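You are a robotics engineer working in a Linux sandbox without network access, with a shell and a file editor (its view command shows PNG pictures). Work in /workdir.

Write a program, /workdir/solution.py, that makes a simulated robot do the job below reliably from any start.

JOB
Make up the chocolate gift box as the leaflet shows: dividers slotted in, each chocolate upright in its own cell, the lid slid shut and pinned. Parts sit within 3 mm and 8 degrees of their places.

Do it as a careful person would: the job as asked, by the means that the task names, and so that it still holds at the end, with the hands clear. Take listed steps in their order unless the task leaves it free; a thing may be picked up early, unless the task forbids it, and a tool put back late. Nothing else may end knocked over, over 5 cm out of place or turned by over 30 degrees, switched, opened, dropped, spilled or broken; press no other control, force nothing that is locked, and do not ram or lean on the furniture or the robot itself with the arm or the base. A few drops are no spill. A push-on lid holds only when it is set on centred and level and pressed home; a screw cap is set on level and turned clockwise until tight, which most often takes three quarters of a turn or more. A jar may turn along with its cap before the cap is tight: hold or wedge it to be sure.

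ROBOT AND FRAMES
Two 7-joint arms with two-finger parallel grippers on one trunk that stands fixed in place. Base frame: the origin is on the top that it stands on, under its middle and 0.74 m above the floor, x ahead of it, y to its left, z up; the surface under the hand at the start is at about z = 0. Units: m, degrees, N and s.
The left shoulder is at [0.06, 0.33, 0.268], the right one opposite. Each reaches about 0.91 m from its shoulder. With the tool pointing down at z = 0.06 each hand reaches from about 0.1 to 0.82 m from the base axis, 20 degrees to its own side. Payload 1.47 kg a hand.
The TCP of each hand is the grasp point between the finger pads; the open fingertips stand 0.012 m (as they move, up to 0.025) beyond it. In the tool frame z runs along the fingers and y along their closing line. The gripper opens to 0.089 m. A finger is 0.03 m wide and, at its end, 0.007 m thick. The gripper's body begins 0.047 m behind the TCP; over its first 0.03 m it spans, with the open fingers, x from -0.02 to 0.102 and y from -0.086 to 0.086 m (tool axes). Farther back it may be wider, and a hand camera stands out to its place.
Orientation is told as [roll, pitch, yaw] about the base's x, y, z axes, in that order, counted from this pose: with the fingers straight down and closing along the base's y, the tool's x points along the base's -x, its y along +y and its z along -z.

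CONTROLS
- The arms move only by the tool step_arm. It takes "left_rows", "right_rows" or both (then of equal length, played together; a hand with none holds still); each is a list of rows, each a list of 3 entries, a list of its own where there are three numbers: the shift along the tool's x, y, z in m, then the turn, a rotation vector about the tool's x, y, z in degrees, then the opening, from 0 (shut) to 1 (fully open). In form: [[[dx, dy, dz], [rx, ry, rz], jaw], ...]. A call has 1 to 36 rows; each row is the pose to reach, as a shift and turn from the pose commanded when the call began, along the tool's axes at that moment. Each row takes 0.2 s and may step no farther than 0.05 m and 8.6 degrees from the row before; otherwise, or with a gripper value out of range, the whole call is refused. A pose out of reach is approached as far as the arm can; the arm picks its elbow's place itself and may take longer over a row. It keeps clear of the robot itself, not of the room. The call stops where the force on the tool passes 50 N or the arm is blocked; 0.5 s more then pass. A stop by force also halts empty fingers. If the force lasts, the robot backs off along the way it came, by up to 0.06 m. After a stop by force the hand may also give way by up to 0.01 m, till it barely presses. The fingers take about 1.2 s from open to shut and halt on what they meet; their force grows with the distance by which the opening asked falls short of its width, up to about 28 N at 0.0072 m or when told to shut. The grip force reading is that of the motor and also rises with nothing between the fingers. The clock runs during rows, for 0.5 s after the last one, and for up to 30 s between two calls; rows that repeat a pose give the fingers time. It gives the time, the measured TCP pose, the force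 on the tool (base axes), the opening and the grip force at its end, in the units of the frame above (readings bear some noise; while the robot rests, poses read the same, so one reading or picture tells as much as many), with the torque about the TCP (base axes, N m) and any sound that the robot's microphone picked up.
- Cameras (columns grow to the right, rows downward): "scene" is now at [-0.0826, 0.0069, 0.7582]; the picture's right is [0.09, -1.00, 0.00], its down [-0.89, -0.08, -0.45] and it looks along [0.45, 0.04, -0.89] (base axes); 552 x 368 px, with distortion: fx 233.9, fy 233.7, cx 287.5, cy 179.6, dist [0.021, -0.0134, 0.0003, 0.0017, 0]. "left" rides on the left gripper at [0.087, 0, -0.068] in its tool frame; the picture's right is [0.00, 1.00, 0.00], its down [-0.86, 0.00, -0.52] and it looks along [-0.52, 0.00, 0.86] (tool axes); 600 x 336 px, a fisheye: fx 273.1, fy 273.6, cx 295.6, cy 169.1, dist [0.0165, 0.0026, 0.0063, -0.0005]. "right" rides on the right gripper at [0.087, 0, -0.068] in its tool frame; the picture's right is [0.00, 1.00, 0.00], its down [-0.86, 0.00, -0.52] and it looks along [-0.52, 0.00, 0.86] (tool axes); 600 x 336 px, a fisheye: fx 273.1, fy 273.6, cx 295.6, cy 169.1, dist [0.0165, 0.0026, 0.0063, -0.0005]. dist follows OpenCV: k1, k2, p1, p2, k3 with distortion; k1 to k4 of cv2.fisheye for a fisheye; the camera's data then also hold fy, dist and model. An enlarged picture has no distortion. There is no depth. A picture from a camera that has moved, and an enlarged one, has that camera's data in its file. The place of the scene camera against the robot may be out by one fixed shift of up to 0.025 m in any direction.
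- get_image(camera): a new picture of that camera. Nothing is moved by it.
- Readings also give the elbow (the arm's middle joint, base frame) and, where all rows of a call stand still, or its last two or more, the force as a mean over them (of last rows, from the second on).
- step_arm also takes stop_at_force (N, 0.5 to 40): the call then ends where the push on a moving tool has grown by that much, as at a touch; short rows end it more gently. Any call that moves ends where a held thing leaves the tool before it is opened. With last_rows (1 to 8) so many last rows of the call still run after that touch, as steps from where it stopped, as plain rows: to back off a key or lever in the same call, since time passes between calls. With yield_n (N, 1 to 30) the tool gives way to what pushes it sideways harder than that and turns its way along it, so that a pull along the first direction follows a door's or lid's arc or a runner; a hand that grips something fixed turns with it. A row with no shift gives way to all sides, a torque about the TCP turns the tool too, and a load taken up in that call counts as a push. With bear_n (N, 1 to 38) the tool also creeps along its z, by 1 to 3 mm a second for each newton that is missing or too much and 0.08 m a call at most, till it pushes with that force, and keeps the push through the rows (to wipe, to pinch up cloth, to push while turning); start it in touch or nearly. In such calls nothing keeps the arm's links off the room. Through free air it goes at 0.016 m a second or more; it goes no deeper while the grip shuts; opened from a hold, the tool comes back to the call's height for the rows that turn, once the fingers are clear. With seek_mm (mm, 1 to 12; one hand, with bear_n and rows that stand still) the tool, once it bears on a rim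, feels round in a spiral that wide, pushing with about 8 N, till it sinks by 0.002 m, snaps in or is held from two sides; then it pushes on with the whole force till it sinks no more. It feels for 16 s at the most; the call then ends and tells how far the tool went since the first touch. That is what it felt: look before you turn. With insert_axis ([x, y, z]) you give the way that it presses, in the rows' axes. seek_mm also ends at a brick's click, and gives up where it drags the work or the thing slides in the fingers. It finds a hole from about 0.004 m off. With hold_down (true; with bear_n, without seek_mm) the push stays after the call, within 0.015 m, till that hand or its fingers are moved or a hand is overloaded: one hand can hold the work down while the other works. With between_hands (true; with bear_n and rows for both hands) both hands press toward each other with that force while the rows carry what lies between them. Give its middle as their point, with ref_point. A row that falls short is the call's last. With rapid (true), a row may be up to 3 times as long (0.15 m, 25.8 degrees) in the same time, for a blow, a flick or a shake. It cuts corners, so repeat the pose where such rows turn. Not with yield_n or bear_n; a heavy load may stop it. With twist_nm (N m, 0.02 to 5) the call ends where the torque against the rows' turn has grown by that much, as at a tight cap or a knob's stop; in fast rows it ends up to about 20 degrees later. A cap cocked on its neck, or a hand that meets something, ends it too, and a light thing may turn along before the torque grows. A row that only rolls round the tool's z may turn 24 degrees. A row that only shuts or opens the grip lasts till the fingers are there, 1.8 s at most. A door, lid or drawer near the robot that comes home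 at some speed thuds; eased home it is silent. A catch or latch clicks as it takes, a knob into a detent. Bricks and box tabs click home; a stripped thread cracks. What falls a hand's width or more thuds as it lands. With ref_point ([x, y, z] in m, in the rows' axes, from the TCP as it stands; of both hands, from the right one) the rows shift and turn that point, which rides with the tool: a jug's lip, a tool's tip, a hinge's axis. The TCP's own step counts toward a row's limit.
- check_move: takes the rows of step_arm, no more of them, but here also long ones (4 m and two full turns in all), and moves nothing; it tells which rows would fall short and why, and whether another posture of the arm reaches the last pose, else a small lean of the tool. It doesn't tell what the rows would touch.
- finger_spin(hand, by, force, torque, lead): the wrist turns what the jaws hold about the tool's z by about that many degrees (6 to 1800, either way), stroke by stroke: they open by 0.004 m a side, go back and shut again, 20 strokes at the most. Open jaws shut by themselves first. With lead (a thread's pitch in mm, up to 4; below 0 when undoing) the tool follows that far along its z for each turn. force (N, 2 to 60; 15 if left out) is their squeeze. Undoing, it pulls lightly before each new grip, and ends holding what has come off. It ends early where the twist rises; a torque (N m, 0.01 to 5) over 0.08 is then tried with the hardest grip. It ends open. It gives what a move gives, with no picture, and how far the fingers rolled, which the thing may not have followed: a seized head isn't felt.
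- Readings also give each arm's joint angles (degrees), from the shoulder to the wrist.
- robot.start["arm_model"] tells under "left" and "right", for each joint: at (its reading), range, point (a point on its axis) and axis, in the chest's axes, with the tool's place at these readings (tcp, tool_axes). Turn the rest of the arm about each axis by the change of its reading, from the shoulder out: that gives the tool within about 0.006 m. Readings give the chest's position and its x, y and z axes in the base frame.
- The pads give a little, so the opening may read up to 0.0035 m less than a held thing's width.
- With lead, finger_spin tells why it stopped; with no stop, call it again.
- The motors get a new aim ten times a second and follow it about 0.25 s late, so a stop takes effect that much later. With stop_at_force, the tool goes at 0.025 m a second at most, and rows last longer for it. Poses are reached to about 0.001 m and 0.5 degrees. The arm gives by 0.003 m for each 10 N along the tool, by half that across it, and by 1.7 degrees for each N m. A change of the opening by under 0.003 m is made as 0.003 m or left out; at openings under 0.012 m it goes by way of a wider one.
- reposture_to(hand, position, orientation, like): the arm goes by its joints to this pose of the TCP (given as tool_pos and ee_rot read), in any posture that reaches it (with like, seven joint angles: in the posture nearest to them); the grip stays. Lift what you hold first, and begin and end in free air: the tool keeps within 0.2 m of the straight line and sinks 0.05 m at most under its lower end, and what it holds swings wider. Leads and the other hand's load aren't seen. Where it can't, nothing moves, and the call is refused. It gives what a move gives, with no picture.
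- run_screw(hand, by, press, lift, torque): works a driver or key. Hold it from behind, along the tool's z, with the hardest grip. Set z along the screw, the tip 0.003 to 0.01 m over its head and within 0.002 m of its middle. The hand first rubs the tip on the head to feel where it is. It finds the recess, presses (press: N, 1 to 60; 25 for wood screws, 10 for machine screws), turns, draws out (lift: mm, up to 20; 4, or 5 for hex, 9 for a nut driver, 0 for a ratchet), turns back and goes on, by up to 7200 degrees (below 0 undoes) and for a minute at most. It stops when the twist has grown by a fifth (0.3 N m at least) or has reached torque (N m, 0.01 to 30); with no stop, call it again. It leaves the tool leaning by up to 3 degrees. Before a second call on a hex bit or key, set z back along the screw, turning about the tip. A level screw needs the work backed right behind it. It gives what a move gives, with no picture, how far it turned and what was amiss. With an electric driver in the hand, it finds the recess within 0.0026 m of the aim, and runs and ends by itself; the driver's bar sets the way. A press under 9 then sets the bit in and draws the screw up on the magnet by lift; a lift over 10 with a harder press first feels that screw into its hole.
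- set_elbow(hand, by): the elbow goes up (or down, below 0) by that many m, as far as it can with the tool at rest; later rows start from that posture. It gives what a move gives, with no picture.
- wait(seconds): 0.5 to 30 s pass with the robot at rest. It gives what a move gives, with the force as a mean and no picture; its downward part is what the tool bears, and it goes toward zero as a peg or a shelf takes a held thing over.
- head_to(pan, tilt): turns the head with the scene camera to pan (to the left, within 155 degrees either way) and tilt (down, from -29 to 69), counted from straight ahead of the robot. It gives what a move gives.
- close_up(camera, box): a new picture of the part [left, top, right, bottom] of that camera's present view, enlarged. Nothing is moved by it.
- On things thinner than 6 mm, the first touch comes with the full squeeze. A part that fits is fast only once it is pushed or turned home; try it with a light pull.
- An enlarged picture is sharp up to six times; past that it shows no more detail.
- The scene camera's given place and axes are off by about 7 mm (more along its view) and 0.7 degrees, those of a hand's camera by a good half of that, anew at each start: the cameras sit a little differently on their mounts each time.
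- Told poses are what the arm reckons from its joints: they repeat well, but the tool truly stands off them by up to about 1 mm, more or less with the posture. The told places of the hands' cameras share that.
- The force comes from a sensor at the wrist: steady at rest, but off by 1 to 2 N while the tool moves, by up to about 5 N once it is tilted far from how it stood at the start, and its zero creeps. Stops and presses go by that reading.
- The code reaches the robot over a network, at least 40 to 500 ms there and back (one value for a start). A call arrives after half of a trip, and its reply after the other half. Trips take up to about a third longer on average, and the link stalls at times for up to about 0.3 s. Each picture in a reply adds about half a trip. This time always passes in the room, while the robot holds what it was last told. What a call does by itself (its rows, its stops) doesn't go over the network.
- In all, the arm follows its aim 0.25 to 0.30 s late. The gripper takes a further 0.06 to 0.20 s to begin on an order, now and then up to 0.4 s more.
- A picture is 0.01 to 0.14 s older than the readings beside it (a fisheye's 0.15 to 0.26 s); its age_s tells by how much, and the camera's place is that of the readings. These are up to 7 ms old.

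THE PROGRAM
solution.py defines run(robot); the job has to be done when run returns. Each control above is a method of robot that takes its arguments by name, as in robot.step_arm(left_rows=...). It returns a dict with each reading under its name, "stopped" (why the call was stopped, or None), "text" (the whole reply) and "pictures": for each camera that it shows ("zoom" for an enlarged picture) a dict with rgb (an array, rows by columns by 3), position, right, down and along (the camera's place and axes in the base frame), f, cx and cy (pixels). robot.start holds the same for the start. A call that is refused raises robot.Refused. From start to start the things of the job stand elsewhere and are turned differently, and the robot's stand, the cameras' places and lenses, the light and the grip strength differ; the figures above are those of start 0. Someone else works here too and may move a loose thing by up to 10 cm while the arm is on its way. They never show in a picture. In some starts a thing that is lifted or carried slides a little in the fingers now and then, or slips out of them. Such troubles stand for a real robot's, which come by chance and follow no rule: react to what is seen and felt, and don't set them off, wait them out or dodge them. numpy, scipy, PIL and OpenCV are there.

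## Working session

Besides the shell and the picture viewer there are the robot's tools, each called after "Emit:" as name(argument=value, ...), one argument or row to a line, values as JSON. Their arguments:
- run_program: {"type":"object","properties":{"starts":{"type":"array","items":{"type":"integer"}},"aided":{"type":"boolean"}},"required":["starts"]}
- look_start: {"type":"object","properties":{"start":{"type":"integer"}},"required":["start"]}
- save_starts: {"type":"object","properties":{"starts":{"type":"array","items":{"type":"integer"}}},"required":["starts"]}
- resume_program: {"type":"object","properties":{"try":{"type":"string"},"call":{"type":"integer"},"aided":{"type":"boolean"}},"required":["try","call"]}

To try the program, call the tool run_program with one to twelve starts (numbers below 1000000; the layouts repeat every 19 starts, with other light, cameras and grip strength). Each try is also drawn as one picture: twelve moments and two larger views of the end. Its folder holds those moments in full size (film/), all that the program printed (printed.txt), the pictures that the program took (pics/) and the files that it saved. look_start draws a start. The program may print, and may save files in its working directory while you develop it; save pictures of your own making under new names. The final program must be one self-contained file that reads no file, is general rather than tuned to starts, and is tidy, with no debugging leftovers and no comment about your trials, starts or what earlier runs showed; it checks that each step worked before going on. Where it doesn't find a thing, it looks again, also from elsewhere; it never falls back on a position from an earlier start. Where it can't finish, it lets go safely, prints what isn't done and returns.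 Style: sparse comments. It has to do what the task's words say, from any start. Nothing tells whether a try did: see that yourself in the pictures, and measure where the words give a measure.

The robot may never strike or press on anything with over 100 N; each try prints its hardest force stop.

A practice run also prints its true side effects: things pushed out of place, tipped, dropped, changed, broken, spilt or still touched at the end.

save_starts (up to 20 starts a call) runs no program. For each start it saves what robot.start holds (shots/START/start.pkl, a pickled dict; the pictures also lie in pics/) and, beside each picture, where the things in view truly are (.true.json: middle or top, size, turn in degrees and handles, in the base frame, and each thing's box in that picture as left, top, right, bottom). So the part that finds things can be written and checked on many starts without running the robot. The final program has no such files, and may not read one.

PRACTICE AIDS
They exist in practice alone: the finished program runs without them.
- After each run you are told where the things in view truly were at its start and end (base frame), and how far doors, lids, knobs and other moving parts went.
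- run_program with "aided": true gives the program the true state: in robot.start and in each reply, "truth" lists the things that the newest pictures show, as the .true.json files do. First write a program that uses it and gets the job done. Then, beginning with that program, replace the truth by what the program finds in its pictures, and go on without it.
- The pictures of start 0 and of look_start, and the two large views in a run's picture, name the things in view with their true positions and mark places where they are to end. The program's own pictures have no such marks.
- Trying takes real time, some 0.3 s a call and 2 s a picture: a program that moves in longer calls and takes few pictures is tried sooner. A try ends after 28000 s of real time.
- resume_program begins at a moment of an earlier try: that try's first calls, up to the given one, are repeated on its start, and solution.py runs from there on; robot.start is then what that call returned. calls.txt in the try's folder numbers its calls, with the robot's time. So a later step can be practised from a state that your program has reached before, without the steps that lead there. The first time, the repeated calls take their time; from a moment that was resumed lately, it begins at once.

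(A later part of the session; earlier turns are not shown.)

View /workdir/tmp/a.png

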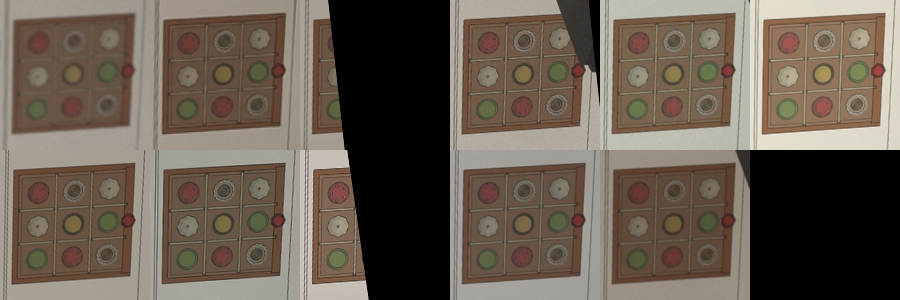

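```bash
cd /workdir && ls -la . src runs && cat build.sh && cat src/10_head.py src/20_arm.py src/dbg0.py
```

```text
.:
total 100
drwxr-xr-x  9 agent agent  4096 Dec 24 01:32 .
drwxr-xr-x 22 root  root   4096 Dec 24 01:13 ..
drwxr-xr-x  2 agent agent  4096 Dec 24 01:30 __pycache__
-rwxr-xr-x  1 agent agent   353 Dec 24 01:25 build.sh
-rw-r--r--  1 agent agent  5845 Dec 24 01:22 dev.py
-rw-r--r--  1 agent agent  8183 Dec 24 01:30 lib.py
-rw-r--r--  1 agent agent  2456 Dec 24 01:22 m1.py
-rw-r--r--  1 agent agent  1337 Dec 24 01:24 m2.py
-rw-r--r--  1 agent agent  1275 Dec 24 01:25 m3.py
-rw-r--r--  1 agent agent  1294 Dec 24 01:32 m4.py
-rw-r--r--  1 agent agent   810 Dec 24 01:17 mont.py
drwxr-xr-x  2 agent agent  4096 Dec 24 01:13 pics
drwxr-xr-x 21 agent agent  4096 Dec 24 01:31 runs
-rw-r--r--  1 agent agent   805 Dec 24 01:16 sheet.py
drwxr-xr-x 26 agent agent  4096 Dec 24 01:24 shots
-rw-r--r--  1 agent agent 10518 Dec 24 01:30 solution.py
drwxr-xr-x  2 agent agent  4096 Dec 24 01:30 src
drwxr-xr-x  3 agent agent  4096 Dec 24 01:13 start0
drwxr-xr-x  2 agent agent  4096 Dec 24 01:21 tmp
-rw-r--r--  1 agent agent  1083 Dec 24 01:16 truth.py

runs:
total 84
drwxr-xr-x 21 agent agent 4096 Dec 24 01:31 .
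drwxr-xr-x  9 agent agent 4096 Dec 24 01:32 ..
drwxr-xr-x  3 agent agent 4096 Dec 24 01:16 002_start1
drwxr-xr-x  4 agent agent 4096 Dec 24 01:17 003_start3
drwxr-xr-x  4 agent agent 4096 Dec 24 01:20 004_start3
drwxr-xr-x  4 agent agent 4096 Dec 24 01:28 006_start3
drwxr-xr-x  4 agent agent 4096 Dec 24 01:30 007_start16
drwxr-xr-x  4 agent agent 4096 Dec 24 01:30 007_start4
drwxr-xr-x  4 agent agent 4096 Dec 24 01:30 007_start9
drwxr-xr-x  4 agent agent 4096 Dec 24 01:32 008_start0
drwxr-xr-x  4 agent agent 4096 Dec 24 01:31 008_start1
drwxr-xr-x  4 agent agent 4096 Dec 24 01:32 008_start10
drwxr-xr-x  4 agent agent 4096 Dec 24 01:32 008_start11
drwxr-xr-x  4 agent agent 4096 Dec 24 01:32 008_start13
drwxr-xr-x  4 agent agent 4096 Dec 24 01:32 008_start14
drwxr-xr-x  4 agent agent 4096 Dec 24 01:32 008_start2
drwxr-xr-x  4 agent agent 4096 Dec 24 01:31 008_start3
drwxr-xr-x  4 agent agent 4096 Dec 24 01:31 008_start5
drwxr-xr-x  4 agent agent 4096 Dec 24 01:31 008_start6
drwxr-xr-x  4 agent agent 4096 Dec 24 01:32 008_start7
drwxr-xr-x  4 agent agent 4096 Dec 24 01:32 008_start8

src:
total 44
drwxr-xr-x 2 agent agent 4096 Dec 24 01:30 .
drwxr-xr-x 9 agent agent 4096 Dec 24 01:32 ..
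-rw-r--r-- 1 agent agent 2640 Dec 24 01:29 10_head.py
-rw-r--r-- 1 agent agent 5543 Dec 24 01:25 20_arm.py
-rw-r--r-- 1 agent agent 1815 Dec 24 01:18 base0.py
-rw-r--r-- 1 agent agent 1368 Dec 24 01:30 dbg0.py
-rw-r--r-- 1 agent agent 1394 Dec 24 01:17 e1.py
-rw-r--r-- 1 agent agent 1846 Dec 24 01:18 e2.py
-rw-r--r-- 1 agent agent 2147 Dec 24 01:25 e3.py
-rw-r--r-- 1 agent agent  961 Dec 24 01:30 e4.py
#!/bin/bash
# build.sh [exp.py ...]: concatenates the parts (and experiment overrides) into solution.py
cd /workdir; : > solution.py; first=1
for f in src/[0-9][0-9]_*.py "$@"; do [ $first = 1 ] || printf '\n\n' >> solution.py; first=0; cat $f >> solution.py; done
python3 -m py_compile solution.py && wc -l solution.py
cat src/[0-9][0-9]_*.py > lib.py
"""Makes up the chocolate gift box: dividers, nine chocolates, sliding lid and lock pin.

Lengths are in metres and angles in degrees; a pose is a 4 x 4 matrix.
"""
import itertools
import math

import cv2
import numpy as np
from scipy import ndimage
from scipy.optimize import least_squares
from scipy.spatial.transform import Rotation

MM = 0.001
X, Y, Z = np.eye(3)


class Setback(Exception):
    """A step did not work; it may be tried again."""


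# ---------------------------------------------------------------- geometry

def unit(v):
    v = np.asarray(v, float)
    return v / np.maximum(np.linalg.norm(v, axis=-1, keepdims=True), 1e-12)


def norm(v):
    return np.linalg.norm(v, axis=-1)


def wrap(angle, period=360):
    return (angle + period / 2) % period - period / 2


def heading(v):
    return np.degrees(np.arctan2(v[..., 1], v[..., 0]))


def toward(angle):
    return np.array([math.cos(math.radians(angle)), math.sin(math.radians(angle)), 0.0])


def angle_between(a, b):
    return math.degrees(math.acos(np.clip(unit(a) @ unit(b), -1, 1)))


def rot(vector):
    return Rotation.from_rotvec(vector, degrees=True).as_matrix()


def rotvec(matrix):
    return Rotation.from_matrix(matrix).as_rotvec(degrees=True)


def pose(position=(0, 0, 0), axes=None):
    T = np.eye(4)
    T[:3, 3] = position
    if axes is not None:
        T[:3, :3] = axes
    return T


def flat_pose(x, y, yaw, z=0.0):
    return pose((x, y, z), rot(yaw * Z))


def inv(T):
    return pose(-T[:3, :3].T @ T[:3, 3], T[:3, :3].T)


def apply(T, points):
    return np.asarray(points) @ T[:3, :3].T + T[:3, 3]


def shifted(T, by):
    return pose(by) @ T


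def turned(T, vector, about):
    return pose(about) @ pose(axes=rot(vector)) @ pose(-np.asarray(about)) @ T


def nudged(T, delta):
    """T moved by a shift and a rotation vector, both in its own axes."""
    return T @ pose(delta[:3], rot(delta[3:6]))


def offset(A, B):
    D = inv(A) @ B
    return np.r_[D[:3, 3], rotvec(D[:3, :3])]


def between(A, B, step=0.04, turn=8.0):
    """Poses on the straight way from A (left out) to B."""
    d = offset(A, B)
    n = max(1, math.ceil(norm(d[:3]) / step), math.ceil(norm(d[3:]) / turn))
    return [nudged(A, d * (k + 1) / n) for k in range(n)]


def tool_axes(yaw, lean=0.0):
    """Fingers down, the camera on the side opposite to heading yaw; a positive lean raises the camera."""
    return rot(yaw * Z) @ rot(lean * Y) @ np.diag([-1.0, 1.0, -1.0])


def block(xs, ys, zs):
    """An axis-parallel block as its low and high corner, from ranges in mm."""
    return np.array([sorted(xs), sorted(ys), sorted(zs)], float).T * MM
# ---------------------------------------------------------------- arms

FULL_OPENING = 0.0888


class Chain:
    """Kinematics of one arm, for many postures at once."""

    def __init__(self, start, side):
        model = start["arm_model"][side]
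        chest = pose(start["chest position"], np.array(start["chest axes"]).T)
        self.at = np.array(model["at"])
        self.low, self.high = np.array(model["range"]).T
        self.points = apply(chest, model["point"])
        self.axes = unit(np.array(model["axis"]) @ chest[:3, :3].T)
        self.tool = chest @ pose(model["tcp"], rot(rotvec(np.array(model["tool_axes"]).T)))
        self.shoulder = self.points[0]
        self.sense = np.sign(self.axes[0, 2])

    def forward(self, q):
        """Tool poses, and a point and the axis of each joint."""
        q = np.atleast_2d(q)
        T = np.tile(np.eye(4), (len(q), 1, 1))
        points, axes = [], []
        for point, axis, angle in zip(self.points, self.axes, (q - self.at).T):
            points.append(T[:, :3, :3] @ point + T[:, :3, 3])
            axes.append(T[:, :3, :3] @ axis)
            joint = np.tile(np.eye(4), (len(q), 1, 1))
            joint[:, :3, :3] = rot(angle[:, None] * axis)
            joint[:, :3, 3] = point - joint[:, :3, :3] @ point
            T = T @ joint
        return T @ self.tool, np.stack(points, 1), np.stack(axes, 1)

    def solve(self, goals, q, hold_swivel=False, rounds=8):
        """Postures near q for the goal poses, and whether they reach them."""
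        goals = np.reshape(goals, (-1, 4, 4))
        q = np.array(np.broadcast_to(q, (len(goals), 7)), float)
        for k in range(rounds + 1):
            T, points, axes = self.forward(q)
            turn = np.radians(rotvec(goals[:, :3, :3] @ T[:, :3, :3].transpose(0, 2, 1)))
            miss = np.c_[goals[:, :3, 3] - T[:, :3, 3], 0.3 * turn]
            if k == rounds or abs(miss).max() < 2e-5:
                break
            J = np.concatenate([np.cross(axes, T[:, None, :3, 3] - points), 0.3 * axes], 2)
            if hold_swivel:
                J[:, 2] = 0
            step = J @ np.linalg.solve(J.transpose(0, 2, 1) @ J + 1e-4 * np.eye(6), miss[..., None])
            step = np.degrees(step[..., 0])
            q += step / np.maximum(1, abs(step).max(1, keepdims=True) / 25)
        return q, norm(miss) < 0.5 * MM

    def posture(self, goals, swivel=0.0):
        """Elbow-up postures for the goal poses, with the third joint at swivel."""
        goals = np.reshape(goals, (-1, 4, 4))
        q = np.tile([0, 0, 0, 120, 0, 60, 0.0], (len(goals), 1))
        q[:, 2] = self.sense * np.asarray(swivel)
        q[:, 0] = self.sense * heading(goals[:, :3, 3] - 0.2 * goals[:, :3, 2] - self.shoulder) - q[:, 2]
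        twist = Rotation.from_matrix(self.forward(q)[0][:, :3, :3].transpose(0, 2, 1) @ goals[:, :3, :3]).as_quat()
        q[:, 6] = self.sense * np.degrees(2 * np.arctan2(twist[:, 2], twist[:, 3]))
        q, reached = self.solve(goals, q, hold_swivel=True, rounds=20)
        q[:, 4::2] = wrap(q[:, 4::2])
        return q, reached

    def slack(self, q):
        """Degrees to the nearest joint limit."""
        return np.minimum(q - self.low, self.high - q).min(-1)


class Hand:
    """One arm with its gripper and camera."""

    def __init__(self, robot, side):
        self.robot, self.side = robot, side
        self.chain = Chain(robot.start, side)
        self.mount = np.eye(4)
        self.read(robot.start)
        self.aim = self.T
        self.gap = self.opening

    def read(self, reply):
        def value(name):
            return np.array(reply[f"{self.side}_{name}"], float)

        axes = Rotation.from_euler("xyz", value("ee_rot"), degrees=True).as_matrix() @ tool_axes(0)
        self.T = pose(value("tool_pos"), axes)
        self.q = value("joint angles")
        self.force, self.moment = value("wrist_force"), value("moment")
        self.opening, self.squeeze = float(value("opening")), float(value("grasp_force"))
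        self.stopped = reply["stopped"]

    def move(self, *goals, step=0.04, turn=8.0, dwell=0, **options):
        """Straight moves through the goal poses; returns why they stopped, or None."""
        path = [self.aim]
        for goal in goals:
            path += between(path[-1], goal, step, turn)
        path = path[1:] + path[-1:] * dwell
        jaw = float(np.clip(self.gap / FULL_OPENING, 0, 1))
        for first in range(0, len(path), 36):
            part = path[first:first + 36]
            rows = [[d[:3].tolist(), d[3:].tolist(), jaw] for d in (offset(self.aim, T) for T in part)]
            self.read(self.robot.step_arm(**{f"{self.side}_rows": rows}, **options))
            gave_way = "bear_n" in options or "yield_n" in options
            self.aim = self.T if self.stopped or gave_way else part[-1]
            if self.stopped:
                break
        return self.stopped

    def jaws(self, gap, dwell=1):
        self.gap = gap
        self.move(dwell=dwell)

    def rest(self, seconds=0.5):
        self.read(self.robot.wait(seconds=seconds))

    def swing(self, goal, q):
        """A move by the joints to the goal pose, in posture q."""
        angles = Rotation.from_matrix(goal[:3, :3] @ tool_axes(0).T).as_euler("xyz", degrees=True)
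        self.read(self.robot.reposture_to(hand=self.side, position=goal[:3, 3].tolist(),
                                          orientation=angles.tolist(), like=np.ravel(q).tolist()))
        self.aim = self.T if self.stopped else goal
        return self.stopped
import time, pickle
np.set_printoptions(precision=2, suppress=True, linewidth=200)
class Spy:
    def __init__(s, robot): s.r = robot; s.start = robot.start; s.Refused = robot.Refused; s.truth = {}; s.last = robot.start
    def __getattr__(s, n):
        def f(**k):
            t = time.time(); r = getattr(s.r, n)(**k); s.dt = time.time() - t
            if 'time_s' in r: s.last = r
            return r
        return f
def shot(h, box, name):
    r = h.robot.close_up(camera=h.side, box=[int(b) for b in box]); p = r['pictures']['zoom']
    cv2.imwrite(name + '.png', p['rgb'][:, :, ::-1]); p['opening'] = h.opening; p['side'] = h.side
    pickle.dump((p, (h.T[:3, 3], h.T[:3, :3]), r.get('truth')), open(name + '.pkl', 'wb'))
def look_pose(target, dist, yaw, lean=0):
    R = tool_axes(yaw, lean); return pose(np.array(target) - dist * (R @ np.array([-.517, 0, .856])) - R @ np.array([.087, 0, -.068]), R)
def go(h, T, sw=0):
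    q, ok = h.chain.posture(T, sw); q0 = h.q; t0 = h.robot.last['time_s']; h.swing(T, q)
    print(h.side, 'swing', ok, 'dq', abs(q[0] - q0).max().round(), 'sim', round(h.robot.last['time_s'] - t0, 1), 'real', round(h.robot.dt, 1), 'qerr', abs(h.q - q[0]).max().round(1), 'err', offset(T, h.T) * [1e3, 1e3, 1e3, 1, 1, 1], h.stopped)
_log = open('log.txt', 'w', buffering=1)
def print(*a): _log.write(' '.join(str(x) for x in a) + '\n')
```

```bash
cd /workdir && cat dev.py m1.py truth.py mont.py && cat solution.py | tail -120
```

```text
import pickle,glob,numpy as np,cv2
from scipy.spatial.transform import Rotation as Rot
from scipy.optimize import least_squares
np.set_printoptions(precision=3,suppress=True,linewidth=160)
class V:
    def __init__(s,f):
        p,tool,_=pickle.load(open(f,'rb')); s.name=f.split('/')[-1][:-4]; s.p=p; s.rgb=p['rgb']; s.tool=tool
        s.R0=Rot.from_matrix(np.array([p['right'],p['down'],p['along']]).T).as_matrix(); s.t0=np.array(p['position']); s.f=p['f']; s.c=np.array([p['cx'],p['cy']])
        s.img=cv2.GaussianBlur(np.log(s.rgb.astype(np.float32)+12),(0,0),0.7); s.set(np.zeros(6))
    def set(s,k): s.R=s.R0@Rot.from_rotvec(k[3:6]).as_matrix(); s.t=s.t0+s.R0@k[:3]; s.fs=1+(k[6] if len(k)>6 else 0)
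    def proj(s,P):
        q=(np.asarray(P)-s.t)@s.R; return q[...,:2]/q[...,2:]*s.f*s.fs+s.c
    def ray(s,u): 
        d=s.R@np.r_[(np.array(u)-s.c)/s.f/s.fs,1]; return d/np.linalg.norm(d)
    def plane(s,u,p0,n):
        d=s.ray(u); return s.t+d*np.dot(np.array(p0)-s.t,n)/np.dot(d,n)
def hidden(P,eye,boxes,eps=1.5e-4):
    d=(eye-P)[:,None]; d=np.where(abs(d)<1e-9,1e-9,d)
    a=(boxes[None,:,0]+eps-P[:,None])/d; b=(boxes[None,:,1]-eps-P[:,None])/d
    t0=np.minimum(a,b).max(2); t1=np.maximum(a,b).min(2)
    return ((t1>np.maximum(t0,0))&(t0<1)).any(1)
def search(v,u,n,r):
    s=np.arange(-r-1,r+1.01,0.5); t=np.stack([-n[:,1],n[:,0]],1); pr=0
    for o in(-2,0,2):
        g=(u[:,None]+s[None,:,None]*n[:,None]+o*t[:,None]).astype(np.float32)
        pr=pr+cv2.remap(v.img,g[...,0],g[...,1],cv2.INTER_LINEAR,borderMode=cv2.BORDER_REPLICATE)/3
    g=np.linalg.norm(pr[:,2:]-pr[:,:-2],axis=2); s=s[1:-1]
    pk=(g[:,1:-1]>=g[:,2:])&(g[:,1:-1]>=g[:,:-2])
    sc=np.where(pk,np.minimum(g[:,1:-1],0.12)*np.exp(-0.5*(s[1:-1]/(0.7*r))**2),0)
    i=sc.argmax(1)+1; k=np.arange(len(u)); a,b,c=g[k,i-1],g[k,i],g[k,i+1]
    off=s[i]+0.5*np.clip(0.5*(a-c)/np.minimum(a-2*b+c,-1e-6),-1,1)
    return off,np.where(sc.max(1)>0,b,0)
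def samples(E,counts=None,step=0.002):
    if counts is None: counts=[max(1,int(np.linalg.norm(np.subtract(b,a))/step)) for a,b in E]
    E=np.array(E,float); idx=np.repeat(np.arange(len(E)),counts); fr=np.concatenate([(np.arange(c)+1)/(c+1) for c in counts])
    D=E[idx,1]-E[idx,0]
    return E[idx,0]+D*fr[:,None],D/np.linalg.norm(D,axis=1)[:,None],counts,idx
def Rz(a): return Rot.from_euler('z',a).as_matrix()
def bx(x0,x1,y0,y1,z0,z1): return [[min(x0,x1),min(y0,y1),min(z0,z1)],[max(x0,x1),max(y0,y1),max(z0,z1)]]
def fit(views,model,dims,free,pose,cal,radii,freecal=True,perview=True,verbose=True):
    groups=sorted({tuple(np.round(v.t0,2)) for v in views}); gi=[groups.index(tuple(np.round(v.t0,2))) for v in views]
    x=np.r_[pose,cal,[dims[k] for k in free],np.zeros(6*len(groups))]; nf=len(free)
    _,_,counts,idx=samples(model(dims)[0])
    def world(x):
        d=dict(dims); d.update(zip(free,x[11:11+nf])); E,B=model(d); P,T,_,_=samples(E,counts); R=Rz(x[3])
        for v,g in zip(views,gi): v.set(x[4:11]+np.r_[x[11+nf+6*g:17+nf+6*g],0])
        return P@R.T+x[:3],T@R.T,P,np.array(B),R
    x0=x.copy()
    for it,r in enumerate(radii):
        W,T,P,B,R=world(x); obs=[]
        for v in views:
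            u=v.proj(W); t=v.proj(W+T*1e-4)-u; t/=np.linalg.norm(t,axis=1)[:,None]; n=np.stack([-t[:,1],t[:,0]],1)
            ok=~hidden(P,(v.t-x[:3])@R,B)&(u>4).all(1)&(u<595).all(1); i=np.where(ok)[0]
            off,st=search(v,u[i],n[i],max(2,r*v.f/0.24)); g=st>0.04; i=i[g]
            obs.append((i,n[i],(u[i]*n[i]).sum(1)+off[g]))
        tight=r>0.0012
        def res(x):
            W=world(x)[0]
            e=np.concatenate([((v.proj(W[i])*n).sum(1)-m)/v.f*0.24 for v,(i,n,m) in zip(views,obs)])
            return e
        sig=np.r_[1,1,0.002,1,([0.005]*3+[0.01]*3+[1e-6 if tight else 0.005]) if freecal else [1e-7]*7,[2e-5 if tight else 0.001]*nf,([5e-4]*3+[0.002]*3 if perview and not tight else [1e-6]*6)*len(groups)]
        for k in range(3):
            e=res(x); J=np.array([(res(x+np.eye(len(x))[j]*1e-6)-e)/1e-6 for j in range(len(x))]).T if k==0 else J
            w=1/(1+(e/(r/3))**2)/(0.0006)**2
            x=x-np.linalg.solve(J.T@(J*w[:,None])+np.diag(1/sig**2),J.T@(w*e)+(x-x0)/sig**2)
        if verbose: print(r,len(e),'med',np.median(abs(e))*1e3,'pose',x[:3]*1e3,np.degrees(x[3]),'cal',x[4:7]*1e3,np.degrees(x[7:10]),x[10])
    print({k:round(float(a)*1e3,2) for k,a in zip(free,x[11:11+nf])}); 
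    if verbose: print((x[11+nf:].reshape(-1,6)*[1e3,1e3,1e3,57.3,57.3,57.3]))
    W=world(x)[0]
    for v,(i,n,m) in zip(views,obs):
        im=v.rgb[:,:,::-1].copy()
        for p in v.proj(W[i]): cv2.circle(im,tuple(np.round(p*16).astype(int)),10,(0,255,0),-1,cv2.LINE_AA,4)
        cv2.imwrite(f'/workdir/tmp/fit_{v.name}.png',im)
    return x
def siftcal(views):
    S=cv2.SIFT_create(contrastThreshold=0.004); K=[S.detectAndCompute(cv2.cvtColor(v.rgb,cv2.COLOR_RGB2GRAY),None) for v in views]; M=[]
    def pl(v,u):
        d=np.c_[(u-v.c)/v.f,np.ones(len(u))]@v.R.T; return v.t+d*(-v.t[2]/d[:,2:])
    for a in range(len(views)):
        for b in range(a):
            m=[p for p,q in cv2.BFMatcher().knnMatch(K[a][1],K[b][1],k=2) if p.distance<.75*q.distance]
            if not m: continue
            ua=np.array([K[a][0][p.queryIdx].pt for p in m]); ub=np.array([K[b][0][p.trainIdx].pt for p in m])
            c=views[a].rgb[ua[:,1].astype(int),ua[:,0].astype(int)].astype(int)
            ok=(np.linalg.norm(pl(views[a],ua)-pl(views[b],ub),axis=1)<.03)&(c[:,2]>c[:,0]+8)
            M.append((a,b,ua[ok],ub[ok]))
    def res(k):
        for v in views: v.set(k)
        return np.concatenate([(pl(views[a],ua)-pl(views[b],ub))[:,:2].ravel() for a,b,ua,ub in M])
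    r=least_squares(res,np.zeros(6),loss='soft_l1',f_scale=5e-4,x_scale=1e-3)
    print('sift',len(r.fun)//2,np.median(abs(r.fun))*1e3,r.x[:3]*1e3,np.degrees(r.x[3:])); return np.r_[r.x,0]
from dev import *
views=[V(f) for f in sorted(glob.glob('runs/004_start3/box_*.pkl'))]
def model(d):
    g=type('g',(),d); E=[];B=[]
    for s in(1,-1):
        E+=[((-g.X,s*g.Y,g.H),(g.xe,s*g.Y,g.H)),((-g.xr,s*g.yr,g.H),(g.xe,s*g.yr,g.H)),((-g.xr,s*g.yr,g.hg),(g.xe,s*g.yr,g.hg)),((g.xe,s*g.yr,g.H),(g.xe,s*g.Y,g.H)),
            ((-g.X,s*g.Y,0),(g.X,s*g.Y,0)),((s*g.X,-g.Y,0),(s*g.X,g.Y,0)),((g.X,s*g.ym,g.hl),(g.X,s*g.ym,g.hg)),((g.X,s*g.ym,g.hg),(g.xe,s*g.yg,g.hg)),((g.X,s*g.ym,g.hl),(g.xe,s*g.yg,g.hl))]
        for a,b in((-g.xi,-g.sx-g.sw),(-g.sx+g.sw,g.sx-g.sw),(g.sx+g.sw,g.xi)):
            E+=[((a,s*g.yi,z),(b,s*g.yi,z)) for z in(g.hl,g.hf)]; B.append(bx(a,b,s*g.yi,s*g.Y,0,g.hl))
        for a,b in((-g.yi,-g.sy-g.sw),(-g.sy+g.sw,g.sy-g.sw),(g.sy+g.sw,g.yi)):
            E+=[((s*g.xi,a,z),(s*g.xi,b,z)) for z in(g.hl,g.hf)]; B.append(bx(s*g.xi,s*g.X,a,b,0,g.hl))
        for t in(1,-1):
            E+=[((s*g.X,t*g.Y,0),(s*g.X,t*g.Y,g.hl))]
            for w in(1,-1):
                E+=[((t*g.sx+w*g.sw,s*g.yi,g.hf),(t*g.sx+w*g.sw,s*g.yi,g.hl)),((s*g.xi,t*g.sy+w*g.sw,g.hf),(s*g.xi,t*g.sy+w*g.sw,g.hl))]
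                E+=[((t*g.sx+w*g.sw,s*g.yi,g.hl),(t*g.sx+w*g.sw,s*g.yd,g.hl)),((s*g.xi,t*g.sy+w*g.sw,g.hl),(s*g.xd,t*g.sy+w*g.sw,g.hl))]
            E+=[((t*g.sx-g.sw,s*g.yd,g.hl),(t*g.sx+g.sw,s*g.yd,g.hl)),((s*g.xd,t*g.sy-g.sw,g.hl),(s*g.xd,t*g.sy+g.sw,g.hl))]
        B+=[bx(-g.X,g.X,s*g.yd,s*g.Y,0,g.hl),bx(s*g.xd,s*g.X,-g.Y,g.Y,0,g.hl),bx(-g.X,g.xe,s*g.yr,s*g.Y,g.hg,g.H),bx(-g.X,g.xe,s*g.yg,s*g.Y,0,g.H)]
    E+=[((-g.X,-g.Y,g.H),(-g.X,g.Y,g.H)),((-g.xr,-g.yr,g.H),(-g.xr,g.yr,g.H)),((-g.xr,-g.yr,g.hg),(-g.xr,g.yr,g.hg)),((g.X,-g.Y,g.hl),(g.X,g.Y,g.hl))]
    a=np.linspace(0,2*np.pi,17); c=[(g.hx+g.hr*np.cos(t),g.hr*np.sin(t),g.hl) for t in a]; E+=list(zip(c[:-1],c[1:]))
    B+=[bx(-g.X,-g.xr,-g.Y,g.Y,g.hg,g.H),bx(-g.X,g.X,-g.Y,g.Y,0,g.hf),bx(-g.X,-.077,-g.Y,g.Y,0,g.H)]
    return E,B
dims=dict(X=.08,Y=.0755,H=.046,xe=.068,xr=.0732,yr=.0687,hg=.042,hl=.037,hf=.005,xi=.069,yi=.0645,sx=.0235,sy=.022,sw=.002,xd=.0725,yd=.068,hx=.0745,hr=.003,ym=.0735,yg=.0715)
cal=siftcal([V(f) for f in sorted(glob.glob("runs/004_start3/box_?.pkl")+glob.glob("runs/004_start3/lid_?.pkl")+glob.glob("runs/004_start3/bar_?.pkl")+glob.glob("runs/004_start3/rack_?.pkl"))])
x=fit(views,model,dims,list(dims)[2:],[.348,.058,0,np.radians(-93)],cal,[.002,.0015,.0012,.0012,.001,.001,.0007,.0007,.0005,.0005,.0005])
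np.save('tmp/cal4.npy',x[4:11])
import json,numpy as np
def truth(s):
    out=[];seen=set()
    for c in ('scene','left','right'):
        for t in json.load(open(f'/workdir/shots/{s}/pics/000_{c}.true.json'))['things']:
            k=(t['name'],tuple(t['centre']))
            if k not in seen: seen.add(k); out.append(t)
    return out
if __name__=='__main__':
  for s in range(19):
    T=truth(s)
    print('==',s,len(T))
    L=[]
    for t in T:
        n=t['name']
        if 'divider' in n: continue
        ex={k:v for k,v in t.items() if k not in('name','centre','size','yaw','tilt','foot_top_z','box')}
        c=t['centre']
        sh=n.split()[0][:5] if 'pin' not in n else 'PIN'
        L.append(f"{sh}({c[0]*1000:.0f},{c[1]*1000:.0f},{c[2]*1000:.0f})"+(f"y{t['yaw']:.0f}" if sh in('woode','slidi','PIN') or t['tilt'] else '')+(f" T{t['tilt']}" if t['tilt'] else '')+(str(ex) if ex else ''))
    print(' '.join(L))
    print('   ',' '.join(f"{t['name'][0]}({t['centre'][0]*1000:.0f},{t['centre'][1]*1000:.0f},{t['centre'][2]*1000:.0f})y{t['yaw']:.0f}T{t['tilt']}" for t in T if 'divider' in t['name']))
import sys,cv2,numpy as np
# mont.py out cols [r] files...
out,cols=sys.argv[1],int(sys.argv[2]); fs=sys.argv[3:]; rot=False; size=None
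while fs[0] in('r',) or fs[0].startswith('s='):
    if fs[0]=='r': rot=True
    else: size=int(fs[0][2:])
    fs=fs[1:]
ims=[cv2.imread(f) for f in fs]
if rot: ims=[i[::-1,::-1].copy() for i in ims]
if size: ims=[cv2.resize(i,None,fx=size/i.shape[1],fy=size/i.shape[1],interpolation=cv2.INTER_AREA if size<i.shape[1] else cv2.INTER_CUBIC) for i in ims]
H=max(i.shape[0] for i in ims);W=max(i.shape[1] for i in ims)
rows=-(-len(ims)//cols); M=np.zeros((H*rows,W*cols,3),np.uint8)
for k,(i,f) in enumerate(zip(ims,fs)):
    cv2.putText(i,f.split('/')[-1][:-4],(4,14),0,.45,(0,255,255),1)
    M[k//cols*H:k//cols*H+i.shape[0],k%cols*W:k%cols*W+i.shape[1]]=i
cv2.imwrite(out,M)
            J = np.concatenate([np.cross(axes, T[:, None, :3, 3] - points), 0.3 * axes], 2)
            if hold_swivel:
                J[:, 2] = 0
            step = J @ np.linalg.solve(J.transpose(0, 2, 1) @ J + 1e-4 * np.eye(6), miss[..., None])
            step = np.degrees(step[..., 0])
            q += step / np.maximum(1, abs(step).max(1, keepdims=True) / 25)
        return q, norm(miss) < 0.5 * MM

    def posture(self, goals, swivel=0.0):
        """Elbow-up postures for the goal poses, with the third joint at swivel."""
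        goals = np.reshape(goals, (-1, 4, 4))
        q = np.tile([0, 0, 0, 120, 0, 60, 0.0], (len(goals), 1))
        q[:, 2] = self.sense * np.asarray(swivel)
        q[:, 0] = self.sense * heading(goals[:, :3, 3] - 0.2 * goals[:, :3, 2] - self.shoulder) - q[:, 2]
        twist = Rotation.from_matrix(self.forward(q)[0][:, :3, :3].transpose(0, 2, 1) @ goals[:, :3, :3]).as_quat()
        q[:, 6] = self.sense * np.degrees(2 * np.arctan2(twist[:, 2], twist[:, 3]))
        q, reached = self.solve(goals, q, hold_swivel=True, rounds=20)
        q[:, 4::2] = wrap(q[:, 4::2])
        return q, reached

    def slack(self, q):
        """Degrees to the nearest joint limit."""
        return np.minimum(q - self.low, self.high - q).min(-1)


class Hand:
    """One arm with its gripper and camera."""

    def __init__(self, robot, side):
        self.robot, self.side = robot, side
        self.chain = Chain(robot.start, side)
        self.mount = np.eye(4)
        self.read(robot.start)
        self.aim = self.T
        self.gap = self.opening

    def read(self, reply):
        def value(name):
            return np.array(reply[f"{self.side}_{name}"], float)

        axes = Rotation.from_euler("xyz", value("ee_rot"), degrees=True).as_matrix() @ tool_axes(0)
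        self.T = pose(value("tool_pos"), axes)
        self.q = value("joint angles")
        self.force, self.moment = value("wrist_force"), value("moment")
        self.opening, self.squeeze = float(value("opening")), float(value("grasp_force"))
        self.stopped = reply["stopped"]

    def move(self, *goals, step=0.04, turn=8.0, dwell=0, **options):
        """Straight moves through the goal poses; returns why they stopped, or None."""
        path = [self.aim]
        for goal in goals:
            path += between(path[-1], goal, step, turn)
        path = path[1:] + path[-1:] * dwell
        jaw = float(np.clip(self.gap / FULL_OPENING, 0, 1))
        for first in range(0, len(path), 36):
            part = path[first:first + 36]
            rows = [[d[:3].tolist(), d[3:].tolist(), jaw] for d in (offset(self.aim, T) for T in part)]
            self.read(self.robot.step_arm(**{f"{self.side}_rows": rows}, **options))
            gave_way = "bear_n" in options or "yield_n" in options
            self.aim = self.T if self.stopped or gave_way else part[-1]
            if self.stopped:
                break
        return self.stopped

    def jaws(self, gap, dwell=1):
        self.gap = gap
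        self.move(dwell=dwell)

    def rest(self, seconds=0.5):
        self.read(self.robot.wait(seconds=seconds))

    def swing(self, goal, q):
        """A move by the joints to the goal pose, in posture q."""
        angles = Rotation.from_matrix(goal[:3, :3] @ tool_axes(0).T).as_euler("xyz", degrees=True)
        self.read(self.robot.reposture_to(hand=self.side, position=goal[:3, 3].tolist(),
                                          orientation=angles.tolist(), like=np.ravel(q).tolist()))
        self.aim = self.T if self.stopped else goal
        return self.stopped


import time, pickle
np.set_printoptions(precision=2, suppress=True, linewidth=200)
class Spy:
    def __init__(s, robot): s.r = robot; s.start = robot.start; s.Refused = robot.Refused; s.truth = {}; s.last = robot.start
    def __getattr__(s, n):
        def f(**k):
            t = time.time(); r = getattr(s.r, n)(**k); s.dt = time.time() - t
            if 'time_s' in r: s.last = r
            return r
        return f
def shot(h, box, name):
    r = h.robot.close_up(camera=h.side, box=[int(b) for b in box]); p = r['pictures']['zoom']
    cv2.imwrite(name + '.png', p['rgb'][:, :, ::-1]); p['opening'] = h.opening; p['side'] = h.side
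    pickle.dump((p, (h.T[:3, 3], h.T[:3, :3]), r.get('truth')), open(name + '.pkl', 'wb'))
def look_pose(target, dist, yaw, lean=0):
    R = tool_axes(yaw, lean); return pose(np.array(target) - dist * (R @ np.array([-.517, 0, .856])) - R @ np.array([.087, 0, -.068]), R)
def go(h, T, sw=0):
    q, ok = h.chain.posture(T, sw); q0 = h.q; t0 = h.robot.last['time_s']; h.swing(T, q)
    print(h.side, 'swing', ok, 'dq', abs(q[0] - q0).max().round(), 'sim', round(h.robot.last['time_s'] - t0, 1), 'real', round(h.robot.dt, 1), 'qerr', abs(h.q - q[0]).max().round(1), 'err', offset(T, h.T) * [1e3, 1e3, 1e3, 1, 1, 1], h.stopped)
_log = open('log.txt', 'w', buffering=1)
def print(*a): _log.write(' '.join(str(x) for x in a) + '\n')



def run(robot):
    robot = Spy(robot); R = Hand(robot, 'right'); L = Hand(robot, 'left')
    tr = robot.start['truth']; tr = tr['things'] if isinstance(tr, dict) else tr
    c = np.array([t for t in tr if 'box' in t['name']][0]['centre'])
    def sv(y): return look_pose([.28, y, 0], .46, 90, 31)
    W = [120, 128, 471, 138]
    go(R, sv(-.40)); R.rest(); shot(R, W, 'sv0'); shot(R, [30,130,560,140], 'wide')
    go(L, sv(.15)); L.rest(); shot(L, W, 'sv2')
    go(L, sv(.42)); L.rest(); shot(L, W, 'sv3')
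    go(R, sv(-.12)); R.rest(); shot(R, W, 'sv1')
    for h, park in ((R, -.4), (L, .42)):
        az = heading(c - h.chain.shoulder)
        for k, (d, lean) in enumerate(((70, 15), (180, 0), (290, 15))):
            go(h, look_pose(c, .30, az + d, lean)); h.rest(); shot(h, [180, 160, 411, 170], f'box_{h.side}{k}')
        if h is R: go(h, sv(park))
    go(L, pose([c[0]+.03, c[1] - .1, .25], tool_axes(0, -5))); shot(L, [190, 160, 400, 170], 'leaf')
```

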